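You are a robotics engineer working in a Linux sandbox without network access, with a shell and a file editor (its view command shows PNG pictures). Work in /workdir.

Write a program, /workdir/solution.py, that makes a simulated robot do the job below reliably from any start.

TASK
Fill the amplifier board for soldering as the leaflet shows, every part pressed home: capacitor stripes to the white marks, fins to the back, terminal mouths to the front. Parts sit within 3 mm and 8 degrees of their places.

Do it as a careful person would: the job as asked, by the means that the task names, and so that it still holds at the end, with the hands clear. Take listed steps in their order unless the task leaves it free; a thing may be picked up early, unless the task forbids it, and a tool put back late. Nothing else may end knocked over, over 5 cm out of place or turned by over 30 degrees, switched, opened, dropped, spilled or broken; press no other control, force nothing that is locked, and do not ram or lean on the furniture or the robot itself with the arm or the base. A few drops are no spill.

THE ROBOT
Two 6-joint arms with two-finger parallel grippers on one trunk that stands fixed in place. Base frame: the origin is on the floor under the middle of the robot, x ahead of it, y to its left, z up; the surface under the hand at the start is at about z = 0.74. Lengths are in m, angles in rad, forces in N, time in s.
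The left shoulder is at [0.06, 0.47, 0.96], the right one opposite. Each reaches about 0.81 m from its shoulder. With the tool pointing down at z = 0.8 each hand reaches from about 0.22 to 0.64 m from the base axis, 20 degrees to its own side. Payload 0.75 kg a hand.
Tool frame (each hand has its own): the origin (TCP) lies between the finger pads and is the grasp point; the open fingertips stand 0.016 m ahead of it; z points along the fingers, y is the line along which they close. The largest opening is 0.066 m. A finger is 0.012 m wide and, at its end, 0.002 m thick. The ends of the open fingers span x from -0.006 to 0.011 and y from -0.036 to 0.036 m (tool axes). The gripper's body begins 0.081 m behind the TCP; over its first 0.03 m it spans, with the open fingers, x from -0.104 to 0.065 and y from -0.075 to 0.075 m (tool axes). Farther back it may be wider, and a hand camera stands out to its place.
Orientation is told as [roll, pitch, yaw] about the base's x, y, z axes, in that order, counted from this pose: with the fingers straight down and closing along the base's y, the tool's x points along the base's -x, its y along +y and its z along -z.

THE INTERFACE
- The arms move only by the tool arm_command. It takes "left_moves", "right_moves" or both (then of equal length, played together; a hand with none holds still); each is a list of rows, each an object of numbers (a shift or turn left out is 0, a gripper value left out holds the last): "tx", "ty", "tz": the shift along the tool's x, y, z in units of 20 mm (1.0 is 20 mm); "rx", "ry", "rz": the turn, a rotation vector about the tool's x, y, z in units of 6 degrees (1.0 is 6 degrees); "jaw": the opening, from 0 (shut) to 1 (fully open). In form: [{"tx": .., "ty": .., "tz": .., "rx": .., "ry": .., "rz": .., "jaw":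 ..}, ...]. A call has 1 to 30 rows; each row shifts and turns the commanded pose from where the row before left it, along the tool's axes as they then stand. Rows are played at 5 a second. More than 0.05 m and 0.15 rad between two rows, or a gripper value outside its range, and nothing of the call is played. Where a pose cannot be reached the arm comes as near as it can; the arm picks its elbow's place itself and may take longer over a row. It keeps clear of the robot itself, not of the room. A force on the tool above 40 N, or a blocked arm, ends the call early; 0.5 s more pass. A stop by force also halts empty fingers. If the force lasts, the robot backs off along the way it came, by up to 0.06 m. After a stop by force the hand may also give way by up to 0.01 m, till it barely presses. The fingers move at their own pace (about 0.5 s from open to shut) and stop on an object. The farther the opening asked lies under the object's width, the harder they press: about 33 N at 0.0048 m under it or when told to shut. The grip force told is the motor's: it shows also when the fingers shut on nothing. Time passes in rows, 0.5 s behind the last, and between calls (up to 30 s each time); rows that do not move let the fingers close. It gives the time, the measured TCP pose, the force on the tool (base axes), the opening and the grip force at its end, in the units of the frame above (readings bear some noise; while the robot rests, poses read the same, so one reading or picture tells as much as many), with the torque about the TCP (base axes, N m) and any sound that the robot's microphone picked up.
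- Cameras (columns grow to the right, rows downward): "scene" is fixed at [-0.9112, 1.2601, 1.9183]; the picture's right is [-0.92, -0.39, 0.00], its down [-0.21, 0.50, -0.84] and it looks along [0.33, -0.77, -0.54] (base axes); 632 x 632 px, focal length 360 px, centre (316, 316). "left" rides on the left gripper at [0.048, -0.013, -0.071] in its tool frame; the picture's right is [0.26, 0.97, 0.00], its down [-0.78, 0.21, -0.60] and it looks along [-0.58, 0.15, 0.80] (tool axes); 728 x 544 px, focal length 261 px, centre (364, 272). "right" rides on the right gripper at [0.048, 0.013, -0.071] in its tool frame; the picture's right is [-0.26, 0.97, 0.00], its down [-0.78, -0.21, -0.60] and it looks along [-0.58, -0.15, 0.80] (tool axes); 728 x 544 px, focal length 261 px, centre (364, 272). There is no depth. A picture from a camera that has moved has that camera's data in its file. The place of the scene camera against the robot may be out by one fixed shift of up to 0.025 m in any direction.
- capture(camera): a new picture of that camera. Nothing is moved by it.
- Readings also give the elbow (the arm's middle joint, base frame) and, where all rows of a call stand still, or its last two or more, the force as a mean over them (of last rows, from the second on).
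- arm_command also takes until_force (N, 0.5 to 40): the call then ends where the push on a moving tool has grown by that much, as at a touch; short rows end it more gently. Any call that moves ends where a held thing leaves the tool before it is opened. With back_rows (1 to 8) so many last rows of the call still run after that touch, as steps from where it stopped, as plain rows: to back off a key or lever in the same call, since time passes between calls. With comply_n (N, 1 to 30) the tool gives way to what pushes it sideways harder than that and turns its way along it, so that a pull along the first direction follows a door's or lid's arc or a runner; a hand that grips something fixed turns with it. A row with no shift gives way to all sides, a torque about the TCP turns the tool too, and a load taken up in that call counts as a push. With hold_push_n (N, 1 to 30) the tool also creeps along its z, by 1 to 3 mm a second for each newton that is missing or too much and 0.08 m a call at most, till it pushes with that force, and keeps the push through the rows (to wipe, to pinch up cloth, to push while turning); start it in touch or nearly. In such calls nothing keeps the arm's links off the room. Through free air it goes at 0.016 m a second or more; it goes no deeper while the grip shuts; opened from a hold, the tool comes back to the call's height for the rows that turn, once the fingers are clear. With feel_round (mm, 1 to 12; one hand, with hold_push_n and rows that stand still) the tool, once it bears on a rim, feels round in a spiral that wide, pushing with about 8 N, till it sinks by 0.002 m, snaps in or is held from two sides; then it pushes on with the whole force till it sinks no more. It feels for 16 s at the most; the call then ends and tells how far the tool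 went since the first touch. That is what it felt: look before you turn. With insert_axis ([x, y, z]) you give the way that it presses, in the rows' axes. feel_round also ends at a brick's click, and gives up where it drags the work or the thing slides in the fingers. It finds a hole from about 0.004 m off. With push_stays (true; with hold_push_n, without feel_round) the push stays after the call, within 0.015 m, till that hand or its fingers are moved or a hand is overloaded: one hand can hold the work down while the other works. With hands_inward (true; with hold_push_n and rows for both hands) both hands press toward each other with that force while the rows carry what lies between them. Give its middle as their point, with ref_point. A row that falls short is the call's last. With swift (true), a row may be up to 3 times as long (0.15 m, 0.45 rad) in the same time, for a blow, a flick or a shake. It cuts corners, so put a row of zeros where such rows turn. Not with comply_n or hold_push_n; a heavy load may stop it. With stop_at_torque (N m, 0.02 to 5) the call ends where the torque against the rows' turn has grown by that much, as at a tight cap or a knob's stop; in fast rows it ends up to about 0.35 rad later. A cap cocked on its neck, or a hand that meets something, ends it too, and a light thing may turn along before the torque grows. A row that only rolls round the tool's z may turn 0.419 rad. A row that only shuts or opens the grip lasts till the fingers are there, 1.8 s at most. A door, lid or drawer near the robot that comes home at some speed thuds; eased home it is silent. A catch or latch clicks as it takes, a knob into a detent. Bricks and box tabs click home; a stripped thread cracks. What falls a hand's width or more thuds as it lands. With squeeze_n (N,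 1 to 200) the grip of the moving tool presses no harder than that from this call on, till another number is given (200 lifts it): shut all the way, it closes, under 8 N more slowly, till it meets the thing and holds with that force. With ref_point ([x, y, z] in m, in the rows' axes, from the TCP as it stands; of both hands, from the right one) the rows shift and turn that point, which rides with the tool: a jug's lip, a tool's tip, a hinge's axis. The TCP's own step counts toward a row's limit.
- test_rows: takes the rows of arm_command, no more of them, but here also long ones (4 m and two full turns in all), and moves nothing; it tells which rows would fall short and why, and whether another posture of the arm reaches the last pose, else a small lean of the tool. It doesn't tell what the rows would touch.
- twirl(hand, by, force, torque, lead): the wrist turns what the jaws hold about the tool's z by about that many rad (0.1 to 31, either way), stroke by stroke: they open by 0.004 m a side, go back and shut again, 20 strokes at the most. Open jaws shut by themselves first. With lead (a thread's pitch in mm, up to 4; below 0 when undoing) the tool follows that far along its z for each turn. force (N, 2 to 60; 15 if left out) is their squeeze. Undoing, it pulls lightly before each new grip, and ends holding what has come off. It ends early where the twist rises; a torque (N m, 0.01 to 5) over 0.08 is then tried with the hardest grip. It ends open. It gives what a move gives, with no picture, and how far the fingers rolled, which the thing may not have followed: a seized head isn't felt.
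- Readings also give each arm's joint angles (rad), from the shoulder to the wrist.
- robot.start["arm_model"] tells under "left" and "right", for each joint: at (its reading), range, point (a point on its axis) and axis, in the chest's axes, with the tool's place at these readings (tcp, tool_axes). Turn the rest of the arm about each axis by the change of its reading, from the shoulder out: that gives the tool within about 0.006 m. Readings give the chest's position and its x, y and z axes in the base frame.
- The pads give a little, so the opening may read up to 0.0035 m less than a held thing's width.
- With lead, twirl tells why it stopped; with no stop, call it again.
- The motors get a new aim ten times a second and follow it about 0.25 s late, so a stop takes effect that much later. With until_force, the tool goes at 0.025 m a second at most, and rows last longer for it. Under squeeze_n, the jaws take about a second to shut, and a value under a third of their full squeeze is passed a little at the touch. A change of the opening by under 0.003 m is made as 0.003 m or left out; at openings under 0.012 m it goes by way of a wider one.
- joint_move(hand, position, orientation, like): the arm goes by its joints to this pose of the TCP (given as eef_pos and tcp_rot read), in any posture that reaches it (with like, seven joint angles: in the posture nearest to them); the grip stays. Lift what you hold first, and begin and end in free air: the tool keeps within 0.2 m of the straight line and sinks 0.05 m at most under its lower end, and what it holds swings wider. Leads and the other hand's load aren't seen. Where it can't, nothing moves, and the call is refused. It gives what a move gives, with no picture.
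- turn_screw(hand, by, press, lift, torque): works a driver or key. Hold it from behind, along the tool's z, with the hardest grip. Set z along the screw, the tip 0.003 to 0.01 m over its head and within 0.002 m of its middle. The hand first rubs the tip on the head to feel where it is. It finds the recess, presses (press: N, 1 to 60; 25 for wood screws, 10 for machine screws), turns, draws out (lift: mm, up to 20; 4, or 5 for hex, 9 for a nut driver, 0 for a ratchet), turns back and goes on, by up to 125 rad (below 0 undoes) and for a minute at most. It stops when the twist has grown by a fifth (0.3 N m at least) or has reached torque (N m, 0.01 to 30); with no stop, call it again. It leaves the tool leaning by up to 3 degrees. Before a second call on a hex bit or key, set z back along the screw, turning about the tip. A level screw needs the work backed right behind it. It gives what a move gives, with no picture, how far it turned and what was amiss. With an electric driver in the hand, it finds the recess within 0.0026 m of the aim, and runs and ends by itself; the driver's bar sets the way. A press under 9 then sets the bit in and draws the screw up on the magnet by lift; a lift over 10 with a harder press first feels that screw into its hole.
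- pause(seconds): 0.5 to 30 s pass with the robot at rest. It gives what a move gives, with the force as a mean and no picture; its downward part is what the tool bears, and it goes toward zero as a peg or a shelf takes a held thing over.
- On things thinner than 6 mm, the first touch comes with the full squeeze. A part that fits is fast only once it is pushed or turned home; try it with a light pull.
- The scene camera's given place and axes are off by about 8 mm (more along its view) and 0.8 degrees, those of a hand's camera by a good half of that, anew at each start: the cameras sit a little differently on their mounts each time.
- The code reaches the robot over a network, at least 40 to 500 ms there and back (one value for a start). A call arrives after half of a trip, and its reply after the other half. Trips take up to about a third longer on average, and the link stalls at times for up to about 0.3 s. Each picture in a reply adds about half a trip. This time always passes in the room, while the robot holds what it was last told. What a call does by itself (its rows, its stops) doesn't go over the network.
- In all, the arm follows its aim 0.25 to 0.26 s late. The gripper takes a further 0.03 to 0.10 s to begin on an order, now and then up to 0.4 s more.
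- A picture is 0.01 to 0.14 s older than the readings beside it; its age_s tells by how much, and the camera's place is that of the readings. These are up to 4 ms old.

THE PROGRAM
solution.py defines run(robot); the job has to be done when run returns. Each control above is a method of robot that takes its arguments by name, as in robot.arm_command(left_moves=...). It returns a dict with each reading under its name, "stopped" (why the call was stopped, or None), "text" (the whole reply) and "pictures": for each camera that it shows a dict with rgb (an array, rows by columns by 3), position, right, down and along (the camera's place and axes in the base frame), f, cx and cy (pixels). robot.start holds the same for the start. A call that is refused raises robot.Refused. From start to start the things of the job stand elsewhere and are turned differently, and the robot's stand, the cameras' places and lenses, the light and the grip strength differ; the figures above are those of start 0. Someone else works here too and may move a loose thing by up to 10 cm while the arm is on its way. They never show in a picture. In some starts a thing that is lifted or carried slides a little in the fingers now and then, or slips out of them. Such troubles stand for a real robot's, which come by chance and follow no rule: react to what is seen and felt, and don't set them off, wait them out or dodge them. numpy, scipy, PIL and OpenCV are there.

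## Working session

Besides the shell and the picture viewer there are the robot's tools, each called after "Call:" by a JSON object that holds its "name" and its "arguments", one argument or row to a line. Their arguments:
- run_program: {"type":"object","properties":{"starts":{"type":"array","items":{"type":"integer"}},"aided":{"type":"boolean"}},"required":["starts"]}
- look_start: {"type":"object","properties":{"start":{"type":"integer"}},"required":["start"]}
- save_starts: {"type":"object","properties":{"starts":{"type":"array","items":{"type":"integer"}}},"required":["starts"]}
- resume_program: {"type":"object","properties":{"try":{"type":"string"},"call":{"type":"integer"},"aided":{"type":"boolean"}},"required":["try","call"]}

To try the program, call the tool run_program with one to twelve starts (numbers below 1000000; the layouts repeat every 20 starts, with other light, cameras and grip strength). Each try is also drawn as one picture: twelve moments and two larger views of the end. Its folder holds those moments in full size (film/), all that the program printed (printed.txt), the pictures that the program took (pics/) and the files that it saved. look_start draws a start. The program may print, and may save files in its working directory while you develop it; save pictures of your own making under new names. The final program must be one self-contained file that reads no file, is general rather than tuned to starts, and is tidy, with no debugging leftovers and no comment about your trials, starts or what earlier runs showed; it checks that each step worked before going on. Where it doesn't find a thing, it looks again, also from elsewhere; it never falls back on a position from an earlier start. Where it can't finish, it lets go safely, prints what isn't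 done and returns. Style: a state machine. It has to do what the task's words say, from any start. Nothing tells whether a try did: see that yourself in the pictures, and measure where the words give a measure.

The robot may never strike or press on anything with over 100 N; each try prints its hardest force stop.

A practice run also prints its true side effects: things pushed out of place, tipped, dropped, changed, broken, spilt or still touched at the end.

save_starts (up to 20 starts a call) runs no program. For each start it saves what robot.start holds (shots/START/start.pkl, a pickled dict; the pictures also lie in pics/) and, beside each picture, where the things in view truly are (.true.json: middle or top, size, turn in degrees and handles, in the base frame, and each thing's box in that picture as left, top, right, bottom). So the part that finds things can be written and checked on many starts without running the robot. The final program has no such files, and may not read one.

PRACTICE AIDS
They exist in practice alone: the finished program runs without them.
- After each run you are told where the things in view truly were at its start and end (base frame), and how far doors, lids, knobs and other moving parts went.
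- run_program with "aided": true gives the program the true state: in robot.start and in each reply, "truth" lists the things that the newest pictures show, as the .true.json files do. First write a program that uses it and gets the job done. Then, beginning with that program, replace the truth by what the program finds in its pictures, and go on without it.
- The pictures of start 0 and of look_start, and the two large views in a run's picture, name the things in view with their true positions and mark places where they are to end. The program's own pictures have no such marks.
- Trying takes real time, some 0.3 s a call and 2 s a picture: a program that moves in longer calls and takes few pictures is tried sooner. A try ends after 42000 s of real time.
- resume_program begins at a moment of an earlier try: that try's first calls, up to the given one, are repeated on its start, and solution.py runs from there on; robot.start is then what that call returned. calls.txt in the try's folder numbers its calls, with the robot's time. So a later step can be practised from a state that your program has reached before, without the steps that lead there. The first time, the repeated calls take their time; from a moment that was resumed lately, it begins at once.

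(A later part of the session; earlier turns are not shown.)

```bash
cd /workdir/dev && cat src/50_sight.py
```

```text
# ---------------------------------------------------------------- seeing

READING_NOISE, FINGER_NOISE = spread(0.2 * MM, 0.8e-3), spread(0.3 * MM, 0.2 * DEG)
SEEN = 0.36     # the share of its edges that a part shows at least
SURE = 10.0     # what has to speak for a part's way round
STANDING = spread(mm(0.6, 1.5, 0.3), np.array([0.7, 0.7, 2.5]) * DEG)     # how well the pose of a part in its slot is known


def tints(rgb):
    """How clearly colours are the board's green, the tray's blue and the strips' pink, each from 0 to 1."""
    red, green, blue = np.moveaxis(rgb / (rgb.sum(-1, keepdims=True) + 30), -1, 0)
    excess = (green - np.maximum(red, blue) - 0.02, blue - np.maximum(red, green) - 0.02, np.minimum(red - green - 0.04, blue - green + 0.065))
    return np.clip(np.array(excess) / 0.04, 0, 1)


def find_by_colour(view, shape):
    """The rough pose of a flat shape whose front faces the robot, or None where too little of it shows."""
    cell, half = 4 * MM, 120
    xs, ys = np.arange(0.15, 0.95, cell), np.arange(-0.75, 0.75, cell)
    plane = np.stack([*np.meshgrid(xs, ys, indexing="ij"), np.full((len(xs), len(ys)), shape.LEVEL)], -1)
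    maps = (np.vstack([tints(view.colours(view.project(plane)[0])), np.ones((1, len(xs), len(ys)))]) * view.usable(plane)).astype(np.float32)
    model = np.zeros((4, 2 * half + 1, 2 * half + 1), np.float32)
    for tint, low, high, weight in shape.PATCHES:
        (x0, y0), (x1, y1) = np.rint(mm(low, high) / cell).astype(int) + half
        model[tint, x0:x1 + 1, y0:y1 + 1] = weight
    best, found = 0.08 * np.maximum(model, 0).sum(), None
    model[3] = -0.3 * np.maximum(model, 0).sum(0)       # what is in view and lacks its colour counts against a pose
    for yaw in range(-60, 61, 3):
        turn = cv2.getRotationMatrix2D((half, half), yaw, 1)
        score = sum(cv2.filter2D(seen, -1, cv2.warpAffine(wanted, turn, wanted.shape), borderType=cv2.BORDER_CONSTANT)
                    for seen, wanted in zip(maps, model) if wanted.any())
        if score.max() > best:
            best, found = score.max(), pose(plane[np.unravel_index(score.argmax(), score.shape)], rot(yaw * DEG * EZ))
    return found


class Fixture:
    """The tray or the amplifier board: a rough pose, and a step from it that the calibration holds."""

    def __init__(self, shape, calibration, columns):
        self.shape, self.calibration, self.columns = shape, calibration, columns
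        self.rough, self.lost = None, True

    @property
    def frame(self):
        return nudged(self.rough, self.calibration.state[self.columns])

    def doubt(self, shift, turn):
        """It may have slid by about this much."""
        self.calibration.doubt(self.columns.start, (shift, shift, 0, 0, 0, turn))

    def restart(self, rough):
        self.rough = rough
        self.calibration.state[self.columns.start + np.array([0, 1, 5])] = 0
        self.doubt(40 * MM, 6 * DEG)

    def seen_from(self, arm, joints):
        """Its pose in a camera's frame, and how the calibration's state moves it."""
        camera, slope = arm.camera_at(joints)
        slope = -slope
        slope[:, self.columns] = lever(camera[:3, 3] - self.frame[:3, 3])
        return inv(camera) @ self.frame, both(camera[:3, :3].T) @ slope


class Part:
    """A part, with its pose relative to its holder: the tray, an arm or the board. facing is what speaks for its way round."""

    def __init__(self, kind, holder, where, facing=0.0):
        self.kind, self.facing, self.failed_grips = kind, facing, []
        self.give(holder, where)

    def give(self, holder, where):
        self.holder, self.relative = holder, inv(holder.frame) @ where

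    @property
    def where(self):
        return self.holder.frame @ self.relative


class Scene:
    """What is known of the bench, and the looks that keep it up to date."""

    def __init__(self, robot):
        self.robot, self.calibration = robot, Calibration()
        self.arms = [Arm(robot, name, self.calibration) for name in ("left", "right")]
        self.tray, self.board = Fixture(Tray, self.calibration, Calibration.TRAY), Fixture(Board, self.calibration, Calibration.BOARD)
        self.parts = []

    def fixtures(self):
        return [(fixture.frame, fixture.shape.solids) for fixture in (self.tray, self.board) if fixture.rough is not None]

    def bodies(self, without=None):
        return [(part.where, part.kind.solids) for part in self.parts if part is not without]

    def obstacles(self, without=None):
        around = [] if self.tray.rough is None else [(self.tray.frame, Tray.surroundings)]
        return self.bodies(without) + self.fixtures() + around

    def snapshot(self, arm, fingers=False):
        """Take a picture with this hand's camera and mask the fingers in it. The fingers can tell how the camera sits on the hand."""
        for _ in range(3):      # again while the arm is still coming to rest
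            reply, before = self.robot.capture(camera=arm.name), arm.told
            picture = reply["pictures"][arm.name]
            arm.listen(reply)
            arm.refine(camera_pose(picture) @ inv(arm.told_mount))
            if np.linalg.norm(arm.told[:3, 3] - before[:3, 3]) < 1.5 * MM:
                break
        view = View(picture, np.eye(4))
        self.calibration.doubt(arm.first, 2e-4 + 2e-3 * np.abs(arm.joints - arm.last_look))
        arm.last_look = arm.joints
        if fingers:
            self.sight(view, arm.seen_from_camera, FINGER_NOISE, Hand.outline(arm.gap), 40, 0.7, 12)
        mask = np.zeros(view.free.shape, np.uint8)
        for finger in Hand.fingers(arm.gap):
            pixels = view.project(apply(inv(arm.mount), finger))[0]
            cv2.fillConvexPoly(mask, cv2.convexHull(np.clip(pixels, -3000, 3000).astype(np.int32)), 1)
        view.free = cv2.dilate(mask, np.ones((7, 7), np.uint8)) == 0
        return view

    def sight(self, view, predict, noise, edges, fewest=100, needed=0.45, tries=1):
        """Fit a thing's edges and learn from that. Returns whether they fit, or None where too few are in view."""
        def outline(view, step):
            rows = carried(step @ predicted, edges)
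            return rows[view.usable(rows[:, 0:3])]

        view.camera = np.eye(4)
        predicted, slope = predict()
        covariance = 2 * self.calibration.expected(slope, 2 * noise)
        fit = fit_pose([view], outline, np.eye(4), covariance)
        for step in np.random.default_rng(0).multivariate_normal(np.zeros(6), covariance / 2, tries - 1):
            if fit.agreement < needed + 0.1:
                fit = max(fit, fit_pose([view], outline, np.eye(4), covariance, start=nudged(np.eye(4), step)), key=lambda each: each.evidence)
        view.fits.append(fit)
        if fit.count < fewest:
            return None
        if fit.agreement > needed:
            known = np.linalg.inv(covariance)
            self.calibration.learn(Sighting(predict, noise, fit.frame @ predicted, np.linalg.inv(fit.covariance) - known, known @ difference(fit.frame, np.eye(4))))
        return fit.agreement > needed

    def sight_fixture(self, arm, view, fixture):
        frame, eye = fixture.frame, (arm.tool @ arm.mount)[:3, 3]
        edges = fixture.shape.outline(apply(inv(frame), eye))
        edges = edges[np.linalg.norm(apply(frame, edges[:, 0:3]) - eye, axis=1) < 0.45]
        points = apply(frame, edges[:, 0:3])
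        edges = edges[unhidden(eye, points, self.fixtures(), -0.2 * MM) & unhidden(eye, points, self.bodies(), 0.7 * MM)]
        fits = self.sight(view, partial(fixture.seen_from, arm, arm.joints), READING_NOISE, edges)
        view.camera = arm.tool @ arm.mount
        return fits

    def look(self, arm, fingers=False):
        """Take a picture and learn from the fixtures in it. Returns the view."""
        view = self.snapshot(arm, fingers)
        at_strips = abs(apply(inv(self.tray.frame), arm.tool[:3, 3])[1]) > 0.16
        near, far = (self.tray, self.board) if at_strips else (self.board, self.tray)
        self.sight_fixture(arm, view, far)
        fits = self.sight_fixture(arm, view, near)
        if fits is False:
            near.doubt(6 * MM, 2 * DEG)
            fits = self.sight_fixture(arm, view, near)
        near.lost = fits is False
        return view

    def survey(self, arm):
        """Find both fixtures by their colours from high up. Returns whether their edges confirm it."""
        view, calibration = self.snapshot(arm, fingers=True), self.calibration
        for fixture in (self.tray, self.board):
            view.camera = arm.tool @ arm.mount
            rough = find_by_colour(view, fixture.shape)
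            if rough is None:
                return False
            if fixture.rough is None or fixture.lost and calibration.first_sightings is None:
                fixture.restart(rough)
            seen, turn = inv(view.camera) @ rough, both(view.camera[:3, :3].T)
            doubt = turn @ spread(10 * MM, np.array([4, 4, 2.5]) * DEG) @ turn.T
            doubt[:3, :3] += np.outer(seen[:3, 3], seen[:3, 3]) * 0.08 ** 2
            doubt = lever(-seen[:3, 3]) @ doubt @ lever(-seen[:3, 3]).T
            calibration.learn(Sighting(partial(fixture.seen_from, arm, arm.joints), READING_NOISE, seen, np.linalg.inv(doubt)))
            fixture.lost = not self.sight_fixture(arm, view, fixture)
        return not (self.tray.lost or self.board.lost)

    def outline_of(self, kind, others):
        def outline(view, frame):
            eye = view.camera[:3, 3]
            edges = carried(frame, kind.outline(apply(inv(frame), eye)))
            edges = edges[view.usable(edges[:, 0:3])]
            return edges[unhidden(eye, edges[:, 0:3], others, -0.5 * MM)]

        return outline

    def around(self, frame, without=None):
        return [body for body in self.bodies(without) if np.linalg.norm(body[0][:3, 3] - frame[:3, 3]) < 0.09] + self.fixtures()

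    def fit_part(self, views, kind, prior, covariance, without=None):
        """Fit a part's pose; the covariance is in the part's own axes."""
        turn = both(prior[:3, :3])
        return fit_pose(views, self.outline_of(kind, self.around(prior, without)), prior, turn @ covariance @ turn.T)

    def fit_either_way(self, views, kind, prior, covariance, without=None, facing=0.0):
        """Fit a part as it is thought to stand and turned half round. Returns the likelier fit and what speaks for its way round."""
        fit = self.fit_part(views, kind, prior, covariance, without)
        if not kind.polar:
            return fit, SURE
        turned = self.fit_part(views, kind, prior @ HALF_TURN, covariance, without)
        if kind is TERMINAL:
            facing += sum(self.mouths(view, fit.frame, without) - self.mouths(view, turned.frame, without) for view in views)
        else:
            facing += fit.evidence - turned.evidence
        return fit if facing >= 0 else turned, min(abs(facing), 3 * SURE)

    def mouths(self, view, frame, without):
        """What speaks for a terminal block's mouths lying on this front: they are much darker than the wall over them."""
        grid = mm(*((-6.4, y + across, up) for y in (-5, 5) for across in (-1.5, 0, 1.5) for up in (-1.5, 0, 1.5)))
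        points, eye = apply(frame, np.array([grid + 6 * MM * EZ, grid + 14 * MM * EZ])), view.camera[:3, 3]
        in_view = view.usable(points).all() and unhidden(eye, points[0], self.around(frame, without), 0.5 * MM).all()
        if not in_view or unit(points[0, 0] - eye) @ frame[:3, 0] < 0.33:
            return 0.0
        mouth, wall = np.median(view.colours(view.project(points)[0])[..., 2], axis=1)
        return float(np.clip(60 * (0.67 - mouth / max(wall, 1)), -15, 15))

    @staticmethod
    def bare(views, kind, frame):
        """Whether the views show a strip's pink where this part would be."""
        points = apply(frame, kind.core)
        samples = [(view.colours(view.project(points)[0]), view.rgb[::8, ::8, 0]) for view in views if view.usable(points).all()]
        shares = [np.mean(tints(rgb)[PINK] * (rgb[:, 0] > 0.55 * np.percentile(red, 95))) for rgb, red in samples]
        return bool(shares) and np.mean(shares) > 0.5

    @staticmethod
    def nearest_views(views, frame):
        """The three views that show a place best."""
        views = (view for view in views if view.usable(apply(frame, corners_of((-8, -15, 0), (8, 15, 25)))).mean() > 0.7)
        return sorted(views, key=lambda view: np.linalg.norm(view.camera[:3, 3] - frame[:3, 3] - mm(-70, 0, 90)))[:3]

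    def scan(self, views, seat, kinds):
        """The likeliest part within 8 mm of a seat, along its slot, as kind, fit and facing; None where there is none."""
        frame = self.tray.frame @ pose(seat)
        views = self.nearest_views(views, frame)
        steps = np.outer(np.arange(-8, 8.1, 0.5) * MM, np.r_[frame[:3, 1], 0, 0, 0])
        guesses = []
        for kind in kinds:
            for start in (frame, frame @ HALF_TURN)[:1 + (kind is TRANSISTOR)]:
                outlines = [(view, self.outline_of(kind, [])(view, start)) for view in views[:2]]
                score = sum(Profiles(view, edges, frame[:3, 3], 24).score(steps, 1.0) for view, edges in outlines if len(edges) > 3)
                start = nudged(start, steps[np.argmax(score)])
                if views and not self.bare(views, kind, start):
                    guesses.append((np.max(score), kind, start))
        guesses.sort(key=lambda guess: -guess[0])
        found = [(kind, *self.fit_either_way(views, kind, start, STANDING)) for _, kind, start in guesses[:3]]
        found = [(kind, fit, facing) for kind, fit, facing in found if fit.evidence > 0 and not self.bare(views, kind, fit.frame)]
        return max(found, key=lambda each: each[1].evidence, default=None)

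    def find_parts(self, views, side):
        """What the views seem to show on this side of the tray."""
        found = [self.scan(views, mm(x, y, Tray.CRADLE_SEAT), [FUSE]) for x, y in Tray.CRADLES if y * side > 0]
        found += [self.scan(views, mm(x, side * y, Tray.TOP), PINNED) for x in Tray.ROWS for y in np.arange(Tray.SLOT[0] + 11, Tray.SLOT[1], 14)]
        return list(filter(None, found))

    def lacking(self, kind):
        return sum(place[0] is kind for step in LEAFLET for place in step) - sum(part.kind is kind for part in self.parts)

    def take_stock(self, found):
        """Add the parts that aren't known yet; one that the leaflet doesn't ask for has to show more clearly."""
        for kind, fit, facing in sorted(found, key=lambda each: -each[1].evidence):
            clear = fit.agreement > (SEEN if self.lacking(kind) > 0 else SEEN + 0.2)
            if clear and clearance(apply(fit.frame, kind.skin), self.bodies()) > 0:
                self.parts.append(Part(kind, self.tray, fit.frame, facing))

    def spot(self, views, part, doubt=STANDING):
        """Look for a part where it is thought to stand, and note how it does. Returns whether it is there."""
        for doubt, needed in ((doubt, SEEN), (6 * STANDING, SEEN), (spread(2.5 * MM, 6 * DEG), SEEN + 0.12)):
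            fit, facing = self.fit_either_way(views, part.kind, part.where, doubt, part, part.facing)
            if fit.agreement > needed and not self.bare(views, part.kind, fit.frame):
                part.give(part.holder, fit.frame)
                part.facing = facing
                return True
        return False
```

```bash
cd /workdir/dev && cat src/60_grips.py src/70_hands.py
```

```text
# ---------------------------------------------------------------- choosing grips

PLAY_ROUND_PART = 8 * MM    # how much wider than the part the fingers open
PRESS_SPARE = 0.075         # what the shoulder's aim needs beyond its place to press a part home


def hand_axes(heading, lean):
    """The tool's axes with the fingers leaning toward a heading; in degrees."""
    return rot(heading * DEG * EZ) @ rot(-lean * DEG * EY) @ DOWN


def clearance(points, bodies, enough=0.02):
    """How near the points come to the bodies."""
    least = enough
    for frame, solids in bodies:
        local = apply(inv(frame), points)
        if len(solids) <= 3 and np.abs(local).max(1).min() > 0.045 + enough:
            continue
        for solid in solids:
            near = local[local[:, 2] < solid.height + least]
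            if len(near):
                least = min(least, solid.distance(near).min())
    return least


class Grip:
    """A way to hold a part: the tool's pose in the part's frame. With no width, the shut fingertips stand on it."""

    def __init__(self, tool, width, cost=0.0):
        self.tool, self.width, self.cost = tool, width, cost
        self.opening = max(width + PLAY_ROUND_PART, 14 * MM) if width else 0.0

    def is_like(self, other):
        step = difference(self.tool, other.tool)
        return self.width == other.width and np.linalg.norm(step[:3]) < 3.5 * MM and np.linalg.norm(step[3:]) < 11 * DEG


def pad_places(kind, heading, lean):
    """Where the pads may lie on a part, in mm from the middle of a hold."""
    if kind is FUSE:        # so that the leaning fingers stand midway between the clips
        return [rot(heading * DEG * EZ) @ (0.13 * lean + 0.2, 0, 4.7 + 0.06 * abs(lean))]
    over_corners = heading % 90 and not kind.round
    return [height * EZ for height in np.arange(9, kind.height / MM - (11 if over_corners else 3), 4)]


@lru_cache(maxsize=None)
def upright_grips(kind):
    """All grips from above, the best first: those that lean little and hold low."""
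    grips = [Grip(pose((np.r_[middle, 0] + pad) * MM, hand_axes(heading + turn, lean)) @ pose(-Hand.PAD), width * MM,
                  cost + abs(lean) + 0.8 * max(pad[2] - 9, 0) + 3 * (lean < 0))
             for heading, middle, width, cost in kind.holds for turn in (0, 180) for lean in range(-30, 61, 3)
             for pad in pad_places(kind, heading + turn, lean)]
    return sorted(grips, key=lambda grip: grip.cost)


@lru_cache(maxsize=None)
def pushes(kind):
    """All ways to set the shut fingertips on a part, the best first."""
    return [Grip(pose(kind.top, hand_axes(heading, lean)) @ pose(-Hand.TIP), 0.0, lean) for lean in range(0, 61, 3) for heading in range(0, 360, 15)]


class Place:
    """A place on the board: its seats, which are one or both ways round, the part that stands in it, and whether that is home."""

    def __init__(self, kind, x, y):
        seat = pose(mm(x, y, FUSE_SEAT if kind is FUSE else 0))
        self.kind, self.seats = kind, [seat] if kind.polar else [seat, seat @ HALF_TURN]
        self.part, self.home, self.failures = None, False, 0

    def height_of(self, relative):
        """How high a part with this pose on the board stands over its seat; infinite where its feet are beside it."""
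        misses = [apply(inv(seat) @ relative, self.kind.feet) - self.kind.feet for seat in self.seats]
        return min(miss[:, 2].max() if np.abs(miss[:, :2]).max() < 3 * MM else np.inf for miss in misses)


class Errand:
    """One carry: an arm takes a part with a grip and sets it on a seat of the tray or the board."""

    def __init__(self, part, arm, grip, fixture, seat):
        self.part, self.arm, self.grip, self.fixture, self.seat = part, arm, grip, fixture, seat

    @property
    def goal(self):
        return self.fixture.frame @ self.seat


class Planner:
    """Finds the arm and the grip with which a part can be taken where it is and set down where it is wanted."""
    LEAST, NEEDED, WANTED = 0.4 * MM, 1.7 * MM, 4 * MM      # room round the hand

    def __init__(self, scene, part):
        self.scene, self.part = scene, part
        self.obstacles = scene.obstacles(part)

    def cost(self, arm, grip, frame, spare=0.03, needed=NEEDED):
        """What it costs to have the hand there with this grip; infinite where it can't be."""
        tool = frame @ grip.tool
        joints = arm.posture(tool, spare)
        if joints is None or arm.posture(raised(tool, 45 * MM), 0.0) is None:
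            return np.inf
        room = clearance(apply(tool, Hand.points(arm.mount, grip.opening, grip.width)), self.obstacles, self.WANTED)
        return np.inf if room < needed else 5 * (self.WANTED - room) / MM + 30 * max(0.75 - joints[2], 0) + 0.5 * abs(joints[5])

    def options(self, grips, frames, spare=0.03):
        """The ways to hold the part in one of these poses, the cheapest first, as (cost, arm, grip, number of the pose)."""
        found, cheapest = [], np.inf
        for grip in grips:
            if grip.cost > cheapest + 45:
                break
            for arm in self.scene.arms:
                for number, frame in enumerate(frames):
                    found.append((grip.cost + self.cost(arm, grip, frame, spare), arm, grip, number))
                    cheapest = min(cheapest, found[-1][0])
        return sorted((option for option in found if option[0] < np.inf), key=lambda option: option[0])

    def cheapest(self, options, frame, bound=np.inf):
        """The cheapest of the options that suit another pose as well, with its cost in all. Grips that failed cost more."""
        found = None
        for option in options:
            cost, arm, grip, _ = option
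            if cost >= bound:
                break
            cost += self.cost(arm, grip, frame)
            if cost < bound:
                cost += 8 * sum(map(grip.is_like, self.part.failed_grips))
            if cost < bound:
                found, bound = option, cost
        return found, bound

    def free_seats(self):
        """The seats on the tray that have room for the part."""
        kind, tray, others = self.part.kind, self.scene.tray.frame, self.scene.bodies(self.part)
        spots = [mm(x, side * y, Tray.TOP) for x in Tray.ROWS for side in (-1, 1) for y in range(Tray.SLOT[0] + 20, Tray.SLOT[1] - 19, 25)]
        spots = [mm(x, y, Tray.CRADLE_SEAT) for x, y in Tray.CRADLES] if kind is FUSE else spots
        seats = [pose(spot) @ turn for spot in spots for turn in (np.eye(4), HALF_TURN)]
        seats += [pose(mm(Tray.LEDGE, y, 0)) for y in (0, -40, 40) if kind is TRANSISTOR]
        return [seat for seat in seats if clearance(apply(tray @ seat, kind.skin), others) > 12 * MM]

    def puts(self, place):
        return self.options(upright_grips(self.part.kind), [self.scene.board.frame @ seat for seat in place.seats], PRESS_SPARE)

    def route(self, place, puts):
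        """The first errand on the way to a place on the board: straight there, or to a seat on the tray for a new grip."""
        part, tray = self.part, self.scene.tray
        put, _ = self.cheapest(puts, part.where)
        if put:
            return Errand(part, put[1], put[2], self.scene.board, place.seats[put[3]])
        takes, errand, bound = self.options(upright_grips(part.kind), [part.where]), None, np.inf
        for stop in self.free_seats() if takes else ():
            put, second = self.cheapest(puts, tray.frame @ stop, bound - takes[0][0] / 2)
            take, first = self.cheapest(takes, tray.frame @ stop, 2 * (bound - second)) if put else (None, None)
            if take:
                errand, bound = Errand(part, take[1], take[2], tray, stop), first / 2 + second
        return errand

    def way_back(self, arm, grip):
        """The errand that sets the held part on the tray again; None where no seat suits its grip."""
        tray = self.scene.tray
        costs = [(self.cost(arm, grip, tray.frame @ seat, 0.01, self.LEAST), seat) for seat in self.free_seats()]
        cost, seat = min(costs, key=lambda pair: pair[0] + 100 * np.linalg.norm((tray.frame @ pair[1] - self.part.where)[:3, 3]), default=(np.inf, None))
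        return Errand(self.part, arm, grip, tray, seat) if cost < np.inf else None


def next_errand(scene, places, parts):
    """Pair parts of one kind with places so that the grips are good, and plan for the first place. None where there is no way."""
    planners = [Planner(scene, part) for part in parts]
    puts = [planners[0].puts(place) for place in places]
    costs = np.empty((len(places), len(parts)))
    for (i, j), _ in np.ndenumerate(costs):
        distance = np.linalg.norm((scene.board.frame @ places[i].seats[0] - parts[j].where)[:3, 3])
        costs[i, j] = min(planners[j].cheapest(puts[i], parts[j].where)[1], 150) + 200 * distance ** 2 - 1000 * (distance < 10 * MM)
    costs[0] -= 1000        # the first place gets a part even where there are too few
    partner = linear_sum_assignment(costs)[1][0]
    routes = (planners[j].route(places[0], puts[0]) for j in sorted(range(len(parts)), key=lambda j: j != partner))
    return next(filter(None, routes), None)


# ---------------------------------------------------------------- moving among the things

class Trouble(Exception):
    """A step didn't work."""


class Worker:
    """The moves of one arm among the things on the bench."""
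    ROOM = 15 * MM          # kept to all things on the way
    GRIP_MOMENT = 0.04      # N m that a part bears without swinging between the fingers

    def __init__(self, scene, arm):
        self.scene, self.arm = scene, arm

    @property
    def held(self):
        return next((part for part in self.scene.parts if part.holder is self.arm), None)

    def travel(self, goal, opening=None):
        """Go to a pose in free air, over whatever stands between."""
        arm, part = self.arm, self.held
        end = arm.posture(goal)
        if end is None:
            raise Trouble("a pose is out of reach")
        points = Hand.points(arm.mount, max(arm.gap, opening or 0))
        if part:
            points = np.vstack([points, apply(part.relative, part.kind.skin)])
        obstacles = self.scene.obstacles(part)
        for lift in (0, 0.05, 0.1, 0.16, 0.24):
            rise = lift * np.eye(6)[1]
            path = arm.sweep(arm.joints - rise, end - rise)
            if all(clearance(apply(arm.tool_at(joints), points), obstacles, self.ROOM) >= self.ROOM for joints in path[:-1]):
                break
        if lift:
            path = arm.sweep(arm.joints, arm.joints - rise) + path + arm.sweep(end - rise, end)
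        if not arm.follow(path, opening, still=2):
            raise Trouble("the arm was stopped on its way")

    def visit(self, frame, place, heading=0, lean=0, opening=Hand.OPENING):
        """Bring the hand to a place in a frame, leaning further if its reach asks for that. Returns whether it got there."""
        goals = (frame @ pose(place, hand_axes(heading, lean + more)) for more in (0, 10, -10, 20, 30))
        goal = next((goal for goal in goals if self.arm.posture(goal) is not None), None)
        if goal is not None:
            self.travel(goal, None if self.held else opening)
        return goal is not None

    def stand_by(self):
        """Get out of the other arm's way, well above the bench."""
        place = np.array([0.38, 0.42 * self.arm.side, BENCH + 0.26])
        if np.linalg.norm(self.arm.tool[:3, 3] - place) > 0.05:
            self.visit(np.eye(4), place)

    def find_fixtures(self):
        side = self.arm.side
        lookouts = ((0.47, 0.15, -20), (0.40, 0.05, -10), (0.45, 0.3, -35), (0.5, 0.0, 0), (0.35, 0.2, 10))
        if not any(self.visit(np.eye(4), (x, side * y, BENCH + 0.26), side * heading, 25) and self.scene.survey(self.arm) for x, y, heading in lookouts):
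            raise Trouble("the tray and the board aren't found")

    def get_clear(self):
        """Rise until the fingers are over all things."""
        height = min(Board.LEVEL + 75 * MM - self.arm.tool[2, 3], 60 * MM)
        if height > 0:
            self.rise(height)

    def go(self, goal, stride=20 * MM, learn=True):
        """Go straight to a pose."""
        path = self.arm.line(goal, stride)
        if path is None or not self.arm.follow(path, learn=learn):
            raise Trouble("the arm was stopped")

    def rise(self, height, stride=8 * MM):
        self.go(raised(self.arm.tool, height), stride, learn=False)

    def miss(self, goal, point):
        """How far a point of the tool is from where it is in the goal's pose."""
        return apply(self.arm.tool, point) - apply(goal, point)

    def trim(self, goal, point, across, along, tries=6):
        """Move until a point of the tool is within so much of its goal, sideways and in height. Returns what is left."""
        for _ in range(tries):
            miss = self.miss(goal, point)
            if np.hypot(*miss[:2]) < across and abs(miss[2]) < along:
                break
            self.go(raised(goal, miss[2]) if abs(miss[2]) < along else goal)
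        return self.miss(goal, point)

    def look(self):
        view = self.scene.look(self.arm)
        if self.scene.tray.lost or self.scene.board.lost:
            raise Trouble("the tray or the board isn't where it was")
        return view

    def spot(self, part, doubt=STANDING):
        return self.scene.spot([self.look()], part, doubt)

    def check_held(self, slide=0.5 * MM, pivot=2 * DEG):
        """Look how the part lies between the fingers."""
        arm, part = self.arm, self.held
        if arm.gap < 2 * MM:
            raise Trouble(f"the {part.kind.name} has left the fingers")
        views = [self.look()]
        about = lever(part.relative[:3, 3] - Hand.PAD)
        slope = both(part.relative[:3, :3].T) @ about
        fits = []
        for doubt in (spread((slide, 0.4 * MM, slide), (1.5 * DEG, pivot, 1.5 * DEG)), spread(mm(3, 0.5, 3), np.array([3, 10, 3]) * DEG)):
            fits.append(self.scene.fit_part(views, part.kind, part.where, slope @ doubt @ slope.T, part))
            if fits[-1].agreement > 0.5:
                break
        best = max(fits, key=lambda fit: fit.evidence)
        if best.agreement < SEEN:
            raise Trouble(f"the {part.kind.name} isn't seen between the fingers")
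        part.give(arm, best.frame)

    def astray(self, goal, leeway):
        """How far the held part's feet are beside their seat, as a share of the leeway along the seat's x and y."""
        feet = self.held.kind.feet
        return np.linalg.norm((apply(inv(goal) @ self.held.where, feet) - feet).mean(0)[:2] / leeway)

    def land(self, goal, leeway):
        """Lower the held part until its feet touch their seat, aiming off by how it missed before."""
        part = self.held
        tool, feet, depth = goal @ inv(part.relative), apply(part.relative, part.kind.feet.mean(0)), part.kind.depth
        aim = tool
        for attempt in range(8):
            self.trim(raised(aim, depth + 7 * MM), feet, 1.0 * MM, 2.5 * MM, 4)
            self.go(raised(aim, depth - 2 * MM), 4 * MM, learn=False)
            if self.astray(goal, leeway) < 1 + 0.04 * attempt:
                return
            aim = pose(-0.4 * np.clip(self.miss(tool, feet), -1.5 * MM, 1.5 * MM) * (1, 1, 0)) @ aim
            self.go(raised(aim, depth + 7 * MM), learn=False)
        raise Trouble(f"the {part.kind.name} can't be brought over its seat")

    def pressing(self, tool, point, forces, feet=None):
        """Press a point of the tool down ever harder. After each step, yields the force and the point's height over its place in a pose.

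        A part can swing about the fingers' closing line, so the hand is kept over it that way, and braced where it overhangs the part's feet.
        """
        arm, ahead, rest = self.arm, unit(np.cross(tool[:3, 1], EZ)), apply(tool, point)
        overhang, tall = (0, 1) if feet is None else (np.clip(0, min((feet - rest) @ ahead), max((feet - rest) @ ahead)), (rest - feet[0])[2])
        bias, forces, waits = 0.0, list(forces), 3
        while forces:
            miss = self.miss(tool, point)
            drift = miss @ ahead
            bias = np.clip(bias - 700 * np.sign(drift) * max(abs(drift) - 0.5 * MM, 0), -3, 3)
            brace = np.sign(overhang) * max(forces[0] * abs(overhang) - self.GRIP_MOMENT, 0) / tall
            if not arm.press(-1.2 * drift * ahead - np.clip(miss[2], 0, 2 * MM) * EZ, (brace + bias) * ahead - forces[0] * EZ, rest + miss, 2):
                return
            miss = self.miss(tool, point)
            yield forces[0], miss[2]
            if abs(miss @ ahead) > 4 * MM or arm.force[2] > 34:
                return
            if abs(miss @ ahead) > 1.5 * MM and waits:
                waits -= 1
            else:
                forces.pop(0)

    def press(self, goal, leeway, forces, done):
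        """Press the landed part until done(height over its seat) holds, or it sticks or slips. Returns the height that it was left at."""
        part, height = self.held, np.inf
        for force, height in self.pressing(goal @ inv(part.relative), Hand.PAD, forces, apply(goal, part.kind.feet)):
            stuck = height > 0.7 * part.kind.depth and self.astray(goal, leeway) > 1.3
            if done(height) or stuck or height < -2.5 * MM:
                break
        self.ease()
        return height

    def push(self, tool, forces, done):
        """Push a standing part with the shut fingertips, which are to end at this pose, until done() holds. Returns the last force."""
        self.trim(raised(tool, 14 * MM), Hand.TIP, 1.0 * MM, 2.5 * MM)
        self.go(tool, 4 * MM, learn=False)
        force, miss = 0, self.miss(tool, Hand.TIP)
        if np.hypot(*miss[:2]) < 2.5 * MM:
            for force, height in self.pressing(raised(self.arm.tool, -miss[2]), Hand.TIP, forces):
                if done() or height < -4 * MM:
                    break
            self.ease()
        return force

    def ease(self):
        """Stop pressing; the board may have crept meanwhile."""
        self.arm.press(np.zeros(3), -1e-6 * EZ, apply(self.arm.tool, Hand.PAD), 2)
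        self.scene.board.doubt(1 * MM, 0.3 * DEG)

    def open(self):
        self.arm.play([], max(self.arm.gap + PLAY_ROUND_PART + 1 * MM, 14 * MM), still=1)
```

```bash
cd /workdir/dev && cat src/80_job.py dbg.py
```

```text
# ---------------------------------------------------------------- the job

class State(Enum):
    SURVEY = auto()         # find the tray and the board, and learn how the arms truly move
    STOCK = auto()          # find the parts
    CHOOSE = auto()         # plan the next carry
    EXAMINE = auto()        # make sure which way round a part stands
    APPROACH = auto()       # look at the part from close by
    GRASP = auto()
    CARRY = auto()
    SET_DOWN = auto()       # on the tray, for a new grip
    INSERT = auto()
    RELEASE = auto()
    PUSH = auto()           # with the fingertips, where the grip couldn't press the part home
    RECOVER = auto()
    LAY_DOWN = auto()       # let go of a part that no seat takes
    INSPECT = auto()
    FINISH = auto()
    DONE = auto()


class Job:
    """The state machine. Each state is the method of its name and returns the next state."""
    TRIES = 8           # failures after which a place is left as it is
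    PATIENCE = 25       # troubles without progress after which the job is given up
    GRIP_FORCES, PUSH_FORCES = (5, 10, 14, 18, 22), (5, 10, 15, 19, 23, 26, 29, 32)

    def __init__(self, robot):
        self.scene = Scene(robot)
        self.workers = [Worker(self.scene, arm) for arm in self.scene.arms]
        self.places = [Place(*place) for step in LEAFLET for place in step]
        self.place, self.worker, self.errand = self.places[0], self.workers[0], None
        self.searches = self.inspections = self.troubles = 0

    def run(self):
        state = State.SURVEY
        while state is not State.DONE:
            try:
                state = getattr(self, state.name.lower())()
            except (Trouble, self.scene.robot.Refused, np.linalg.LinAlgError) as trouble:
                print(f"{state.name.lower()}: {trouble}")
                state = self.after_trouble(state)
        left = [place.kind.name for place in self.places if not place.home]
        print(f"Not pressed home: {', '.join(left)}." if left else "All parts are pressed home.")

    def after_trouble(self, state):
        self.troubles += 1
        self.place.failures += state is not State.INSPECT
        if state is State.FINISH:
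            return State.DONE
        if self.troubles < self.PATIENCE and state is not State.SURVEY:
            return State.RECOVER
        return State.LAY_DOWN if self.worker.held and state is not State.LAY_DOWN else State.FINISH

    def use(self, arm):
        """Make this arm the one at work; the other one stands by."""
        for worker in self.workers:
            if worker.arm is not arm:
                worker.stand_by()
        self.worker = self.workers[self.scene.arms.index(arm)]
        return self.worker

    def loose_parts(self, kind):
        seated = [place.part for place in self.places]
        return [part for part in self.scene.parts if part.kind is kind and part not in seated]

    def open_places(self):
        return [place for place in self.places if not place.home and place.failures < self.TRIES]

    def forget(self, part):
        """A part isn't where it was thought to be."""
        self.scene.parts.remove(part)
        for place in self.places:
            if place.part is part:
                place.part, place.home = None, False

    # finding things

    def survey(self):
        scene = self.scene
        for arm in scene.arms:
            worker, side = self.use(arm), arm.side
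            worker.find_fixtures()
            for x, y, z, heading, lean, opening in ((-15, 200, 150, 0, 10, 66), (-45, 100, 120, -25, 20, 40), (-5, 0, 120, -40, 42, 20),
                                                    (-85, 30, 120, -50, 20, 66), (-45, 140, 120, -90, 0, 66), (-15, 280, 120, 60, 0, 40)):
                if worker.visit(scene.tray.frame, mm(x, side * y, z), side * heading, lean, opening * MM):
                    scene.look(arm, fingers=True)
        scene.calibration.settle()
        return State.STOCK

    def stock(self):
        scene = self.scene
        x, y, heading = ((0, 0, 0), (-20, 35, 15), (15, -30, -20))[self.searches % 3]
        self.searches += 1
        found = []
        for arm in sorted(scene.arms, key=lambda arm: arm is not self.worker.arm):
            worker, side, views = self.use(arm), arm.side, []
            for row, along in ((-100, 315), (-40, 315), (20, 315), (20, 245), (-40, 245), (-100, 245), (-120, 60)):
                if worker.visit(scene.tray.frame, mm(row + x, side * (along + y), 103), side * heading):
                    views.append(worker.look())
            found += scene.find_parts(views, side)
        scene.take_stock(found)
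        return State.CHOOSE

    def look_closely(self, part, doubt=STANDING):
        """Look at a part from the front until it is seen and its way round is sure. Returns whether it is seen."""
        worker = self.use(min(self.scene.arms, key=lambda arm: np.linalg.norm(arm.shoulder - part.where[:3, 3])))
        seen = False
        for x, y, heading in ((-15, 0, 0), (-40, 20, -20), (-5, -20, 25)):
            if worker.visit(pose(part.where[:3, 3]), mm(x, y * worker.arm.side, 75), heading * worker.arm.side, 20):
                seen |= worker.spot(part, doubt)
            if seen and part.facing >= SURE:
                break
        return seen

    def examine(self):
        part = self.errand.part
        if not self.look_closely(part):
            self.forget(part)
            raise Trouble(f"the {part.kind.name} isn't where it was")
        if part.facing < SURE:
            raise Trouble(f"it isn't clear which way round the {part.kind.name} stands")
        return State.CHOOSE

    # one part's way

    def choose(self):
        if not self.open_places():
            return State.INSPECT
        place = self.place = self.open_places()[0]
        if place.part:
            return State.PUSH
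        parts = self.loose_parts(place.kind)
        places = [other for other in self.open_places() if other.kind is place.kind and other.part is None]
        self.errand = next_errand(self.scene, places, parts) if parts else None
        if self.errand is None:
            place.failures += 2
            return State.STOCK
        return State.APPROACH if self.errand.part.facing >= SURE else State.EXAMINE

    def approach(self):
        part, grip, worker = self.errand.part, self.errand.grip, self.use(self.errand.arm)
        planned = part.where
        worker.travel(raised(planned @ grip.tool, self.hover()), grip.opening)
        if not worker.spot(part) and not self.look_closely(part):
            self.forget(part)
            raise Trouble(f"the {part.kind.name} isn't where it was")
        step = difference(raised(part.where @ grip.tool, self.hover()), worker.arm.tool)
        if np.linalg.norm(step[:3]) > 20 * MM or np.linalg.norm(step[3:]) > 10 * DEG or part.facing < SURE:
            self.place.failures += 1
            return State.CHOOSE
        return State.GRASP

    def hover(self):
        return max(45 * MM, self.over_top() + 8 * MM)

    def over_top(self):
        """How far the hand has to be over its grip for the fingers to clear the part."""
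        return self.errand.part.kind.height - apply(self.errand.grip.tool, Hand.PAD)[2] + 13 * MM

    def grasp(self):
        part, grip, worker, arm = self.errand.part, self.errand.grip, self.worker, self.errand.arm
        part.failed_grips.append(grip)      # until it has worked
        goal = part.where @ grip.tool
        worker.trim(raised(goal, self.over_top()), Hand.PAD, 1.5 * MM, 3 * MM)
        worker.go(goal, 6 * MM)
        if np.linalg.norm(worker.trim(goal, Hand.PAD, 1.0 * MM, 1.5 * MM)) > 3.5 * MM:
            raise Trouble(f"the fingers don't get down to the {part.kind.name}")
        arm.play([], 0, still=1)
        if not -5 * MM < arm.gap - grip.width < 2 * MM or arm.gap < 2 * MM:
            raise Trouble(f"the fingers don't hold the {part.kind.name} as planned")
        part.give(arm, part.where)
        part.relative[1, 3] -= apply(part.relative, apply(grip.tool, Hand.PAD))[1]      # the fingers have centred it
        worker.rise(12 * MM, 4 * MM)
        worker.rise(self.hover() - 12 * MM)
        self.check_grip(0.8 * MM, 3 * DEG)
        return State.CARRY

    def true_grip(self):
        return Grip(inv(self.errand.part.relative), self.errand.grip.width)

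    def check_grip(self, *doubts):
        """Look how the part is held, and make sure that the hand has room at its seat."""
        errand = self.errand
        self.worker.check_held(*doubts)
        if Planner(self.scene, errand.part).cost(errand.arm, self.true_grip(), errand.goal, 0.0, Planner.LEAST) == np.inf:
            raise Trouble(f"the {errand.part.kind.name} is held so that the hand has no room at its seat")

    def carry(self):
        errand = self.errand
        self.worker.travel(raised(errand.goal @ inv(errand.part.relative), 45 * MM))
        self.check_grip()
        return State.INSERT if errand.fixture is self.scene.board else State.SET_DOWN

    def land(self, leeway):
        errand, worker = self.errand, self.worker
        worker.go(raised(errand.goal @ inv(errand.part.relative), errand.part.kind.depth + 12 * MM), 8 * MM)
        self.check_grip()
        worker.land(errand.goal, leeway)

    def set_down(self):
        errand, leeway = self.errand, mm(0.9, 3)
        for _ in range(4):
            self.land(leeway)
            if self.worker.press(errand.goal, leeway, (3, 5, 7), lambda height: height < 1.0 * MM) < 1.5 * MM:
                errand.part.give(errand.fixture, errand.goal)
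                return State.RELEASE
        raise Trouble(f"the {errand.part.kind.name} doesn't go into its slot")

    def insert(self):
        """Land the part and press it in, anew from above where it doesn't enter."""
        errand, worker, place, board = self.errand, self.worker, self.place, self.scene.board
        part, arm = errand.part, errand.arm
        leeway = mm(1.5, 0.7) if place.kind is FUSE else mm(1.3, 1.3)
        for entered in (0.65, 0.7, 0.8):
            self.land(leeway)
            arm.sounds = ""
            height = worker.press(errand.goal, leeway, self.GRIP_FORCES, lambda height: "snap" in arm.sounds)
            if "snap" in arm.sounds:
                place.part, place.home, self.troubles = part, True, 0
                part.give(board, errand.goal)
                return State.RELEASE
            part.give(arm, raised(part.where, max(2 * MM - height, 0)))     # it may have slipped between the fingers
            worker.check_held(2 * MM, 4 * DEG)
            if place.height_of(inv(board.frame) @ part.where) < entered * part.kind.depth:
                place.part = part
                part.give(board, part.where)
                return State.RELEASE
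        part.facing = 0.0
        raise Trouble(f"the {part.kind.name} doesn't go in")

    def release(self):
        part, worker = self.errand.part, self.worker
        part.failed_grips.clear()
        worker.open()
        worker.rise(self.hover())
        self.check_standing(part)
        return State.CHOOSE

    def check_standing(self, part, doubt=STANDING):
        """Look whether a part stands where it was left."""
        if not self.worker.spot(part, doubt) and not self.look_closely(part, doubt):
            self.forget(part)
            raise Trouble(f"the {part.kind.name} isn't seen where it was left")
        if self.place.part is part and self.place.height_of(part.relative) == np.inf:
            self.place.part, self.place.home = None, False
            raise Trouble(f"the {part.kind.name} stands beside its place")

    def push(self):
        place, part = self.place, self.place.part
        seat = max((self.scene.board.frame @ seat for seat in place.seats), key=lambda seat: seat[:3, 0] @ part.where[:3, 0])
        options = Planner(self.scene, part).options(pushes(part.kind), [seat], PRESS_SPARE)
        if not options:
            raise Trouble(f"the fingertips can't get at the {part.kind.name}")
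        _, arm, grip, _ = options[min(3 * place.failures, len(options) - 1)]
        worker, lean = self.use(arm), spread(mm(0.6, 0.6, 1.5), 2 * DEG)
        worker.travel(raised(seat @ grip.tool, 35 * MM), grip.opening)
        self.check_standing(part, lean)
        top = apply(part.where, part.kind.top) - apply(seat, part.kind.top)
        arm.sounds = ""
        force = worker.push(pose(top * (1, 1, 0)) @ seat @ grip.tool, self.PUSH_FORCES, lambda: "snap" in arm.sounds)
        worker.rise(35 * MM)
        if "snap" in arm.sounds:
            part.give(part.holder, seat)
        self.check_standing(part, lean)
        place.home = "snap" in arm.sounds or force > 25 and place.height_of(part.relative) < 1.0 * MM
        if not place.home:
            raise Trouble(f"the {part.kind.name} isn't home")
        self.troubles = 0
        return State.CHOOSE

    # when things go wrong

    def recover(self):
        """Get clear, find the tray and the board again if they are lost, and bring a held part back to the tray."""
        worker, scene = self.worker, self.scene
        worker.arm.play([], still=2)
        if worker.held and worker.arm.gap < 2 * MM:
            self.forget(worker.held)
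        if not worker.held:
            worker.open()
        worker.get_clear()
        if scene.tray.lost or scene.board.lost:
            worker.find_fixtures()
        if not worker.held:
            return State.CHOOSE
        if self.place.failures > self.TRIES + 2:
            return State.LAY_DOWN
        errand = Planner(scene, worker.held).way_back(worker.arm, self.true_grip())
        self.errand = errand or self.errand
        return State.CARRY if errand else State.LAY_DOWN

    def lay_down(self):
        """Lower the held part onto a bare stretch of the tray and let go."""
        worker, tray = self.worker, self.scene.tray.frame
        part, arm = worker.held, worker.arm
        if not worker.visit(tray, mm(-115, arm.side * 130, 90)):
            raise Trouble("there is no place to lay the part down")
        lowest = min(apply(part.where, part.kind.skin)[:, 2].min(), apply(arm.tool, Hand.TIP)[2])
        worker.rise(tray[2, 3] - lowest)
        self.forget(part)
        worker.open()
        worker.get_clear()
        return State.CHOOSE if self.troubles < self.PATIENCE else State.FINISH

    # the end

    def inspect(self):
        """Look the board over; what isn't seen home is taken up again."""
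        scene, views, doubt = self.scene, [], spread(mm(0.6, 0.6, 1.0), 1.5 * DEG)
        self.inspections += 1
        if self.inspections > 3:
            return State.FINISH
        for arm in sorted(scene.arms, key=lambda arm: arm is not self.worker.arm):
            worker = self.use(arm)
            for x, y, heading in ((-50, 120, 0), (10, 100, -20), (-40, 40, -20)):
                if worker.visit(scene.board.frame, mm(x, arm.side * y, 85), arm.side * heading, 20):
                    views.append(worker.look())
        for place in self.places:
            part = place.part
            if part and not scene.spot(scene.nearest_views(views, part.where), part, doubt) and not self.look_closely(part, doubt):
                self.forget(part)
            elif part and place.height_of(part.relative) == np.inf:
                place.home, place.failures = False, self.TRIES      # pulling it out would tear the board from its holder
            elif part and place.height_of(part.relative) > 2.5 * MM:
                place.home = False
        return State.CHOOSE if self.open_places() else State.FINISH

    def finish(self):
        for worker in self.workers:
            worker.stand_by()
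        return State.DONE


def run(robot):
    Job(robot).run()


# ---- development hooks
import pickle, time, os
np.set_printoptions(precision=1,suppress=True,linewidth=200)
class D: views=[]; calls=[]; truth=None; n=0; job=None; state=''; t0=time.time(); log=open('log.txt','w'); fits=[]
def say(*a): print(*a,file=D.log,flush=True)
class Rec:
    def __init__(s,robot): s.r=robot; s.start=robot.start; s.Refused=robot.Refused
    def __getattr__(s,k):
        def f(**kw):
            rep=getattr(s.r,k)(**kw); D.n+=1
            if rep.get('truth'): D.truth=rep['truth']
            extra=[l for l in rep['text'].split('\n') if not l.startswith(('left','right','chest','t:','taken','stops so far'))]
            if extra and extra!=['heard: snap']: say('     !',D.n,extra)
            D.calls.append((k,kw,{a:b for a,b in rep.items() if a not in('pictures','truth','text')}))
            return rep
        return f
def gdesc(T):
    R=T[:3,:3]; return 'hd %.0f ln %.0f h %.0f'%(np.degrees(np.arctan2(-R[0,1],R[1,1])),np.degrees(np.arcsin(R[2,0]*-1)),apply(T,Hand.PAD)[2]*1e3)
def truth(part):
    c=apply(part.where,mm(0,0,10)); T=[t for t in (D.truth or []) if part.kind.name.split()[-1] in t['name'] and (part.kind.name.split()[-1]!='capacitor' or part.kind.name in t['name'])]
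    if not T: return ''
    t=min(T,key=lambda t:np.linalg.norm(t['centre']-c)); return t['centre'][:2],t['yaw'],t['tilt'],t['foot_top_z'][0]
def wrap(cls,name):
    def deco(g):
        f=getattr(cls,name); setattr(cls,name,lambda s,*a,**k:g(f,s,*a,**k))
    return deco
for _st in State:
    if _st is State.DONE: continue
    def _g(f,s,_n=_st.name):
        D.state=_n; D.job=s; n=D.n
        try: r=f(s)
        except Trouble as t: say('  TROUBLE',_n,t,'call',D.n); raise
        if _n=='CHOOSE' and r is State.APPROACH:
            e=s.errand; say('%s %s %s %s %s -> %s call %d t %.0f'%(e.part.kind.name,s.place.seats[0][:2,3]*1e3,e.part.relative[:2,3]*1e3,e.arm.name,gdesc(e.grip.tool),'board' if e.fixture is s.scene.board else e.seat[:2,3]*1e3,D.n,time.time()-D.t0))
        if _n=='STOCK': say('stock',len(s.scene.parts),D.n,round(time.time()-D.t0),' '.join('%s%.0f,%.0f%s'%(p.kind.name[:4],*(p.relative[:2,3]*1e3),'f'*int(p.relative[0,0]<0)) for p in s.scene.parts if p.holder is s.scene.tray))
        if _n in('PUSH','INSPECT','EXAMINE','RECOVER','LAY_DOWN'): say('  ',_n,'->',r.name,D.n,'home',sum(p.home for p in s.places))
        if _n in('RELEASE','STOCK','FINISH','RECOVER'): save()
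        if _n=='RELEASE' and globals().get('LIMIT') and sum(p.home for p in s.places)>=LIMIT: return State.FINISH
        return r
    wrap(Job,_st.name.lower())(_g)
def save(): pickle.dump((D.views,D.calls),open('x.pkl','wb'))
def snap_parts(sc): return [(p.kind.name,p.where,isinstance(p.holder,Arm)) for p in sc.parts]
@wrap(Scene,'look')
def _(f,s,arm,fingers=False):
    c=inv(s.board.frame)@arm.tool; v=f(s,arm,fingers); D.moved=(apply(inv(s.board.frame)@arm.tool,Hand.PAD)-apply(c,Hand.PAD))*1e3; D.fits=[]
    D.look='v%d %s mv %.1f'%(len(D.views),'/'.join('%.2f'%x.agreement for x in v.fits),np.linalg.norm(D.moved))
    D.views.append(dict(tag=D.state,camera=v.camera,gap=arm.gap,tool=arm.tool,f=v.f,hand=arm.name,truth=D.truth,n=D.n,board=s.board.frame,tray=s.tray.frame,parts=snap_parts(s),mount=arm.mount))
    if D.state in('SURVEY','STOCK') and (np.linalg.norm(D.moved)>3 or v.fits[-1].agreement<.5): say('   ',D.look,D.moved)
    return v
@wrap(Scene,'fit_part')
def _(f,s,*a,**k):
    r=f(s,*a,**k); D.fits.append('%.2f'%r.agreement); return r
def _seen(name):
    def g(f,s,*a,**k):
        part=a[0] if name=='spot' else s.held; F=part.relative
        try: return f(s,*a,**k)
        finally:
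            d=difference(part.relative,F); D.views[-1]['parts']=snap_parts(s.scene)
            say('   %-5s'%D.state[:5].lower(),D.look,'fit','/'.join(D.fits),d[:3]*1e3,d[3:]/DEG,'gap %.1f'%(s.arm.gap*1e3),truth(part))
    wrap(Worker,name)(g)
_seen('spot'); _seen('check_held')
@wrap(Worker,'land')
def _(f,s,goal,across):
    n=D.n; f(s,goal,across); W=inv(goal)@s.held.where; say('     land',(apply(W,s.held.kind.feet)-s.held.kind.feet).mean(0)*1e3,rotvec(W[:3,:3])/DEG,'calls',D.n-n)
@wrap(Worker,'pressing')
def _(f,s,tool,point,forces,feet=None):
    ahead=unit(np.cross(tool[:3,1],EZ)); B=np.array([ahead,np.cross(EZ,ahead),EZ]); out=[]
    try:
        for force,h in f(s,tool,point,forces,feet):
            out.append('%d:%.1f,%.1f,%.1f(%d)%s'%(force,*(B@s.miss(tool,point)*1e3),s.arm.force[2],'S'*('snap' in s.arm.sounds and D.state!='SET_DOWN'))); yield force,h
    finally: say('     %s'%D.state[:4].lower(),*out)
def run(robot):
    try: Job(Rec(robot)).run()
    finally: save(); print('calls',D.n,'time',round(time.time()-D.t0))
```

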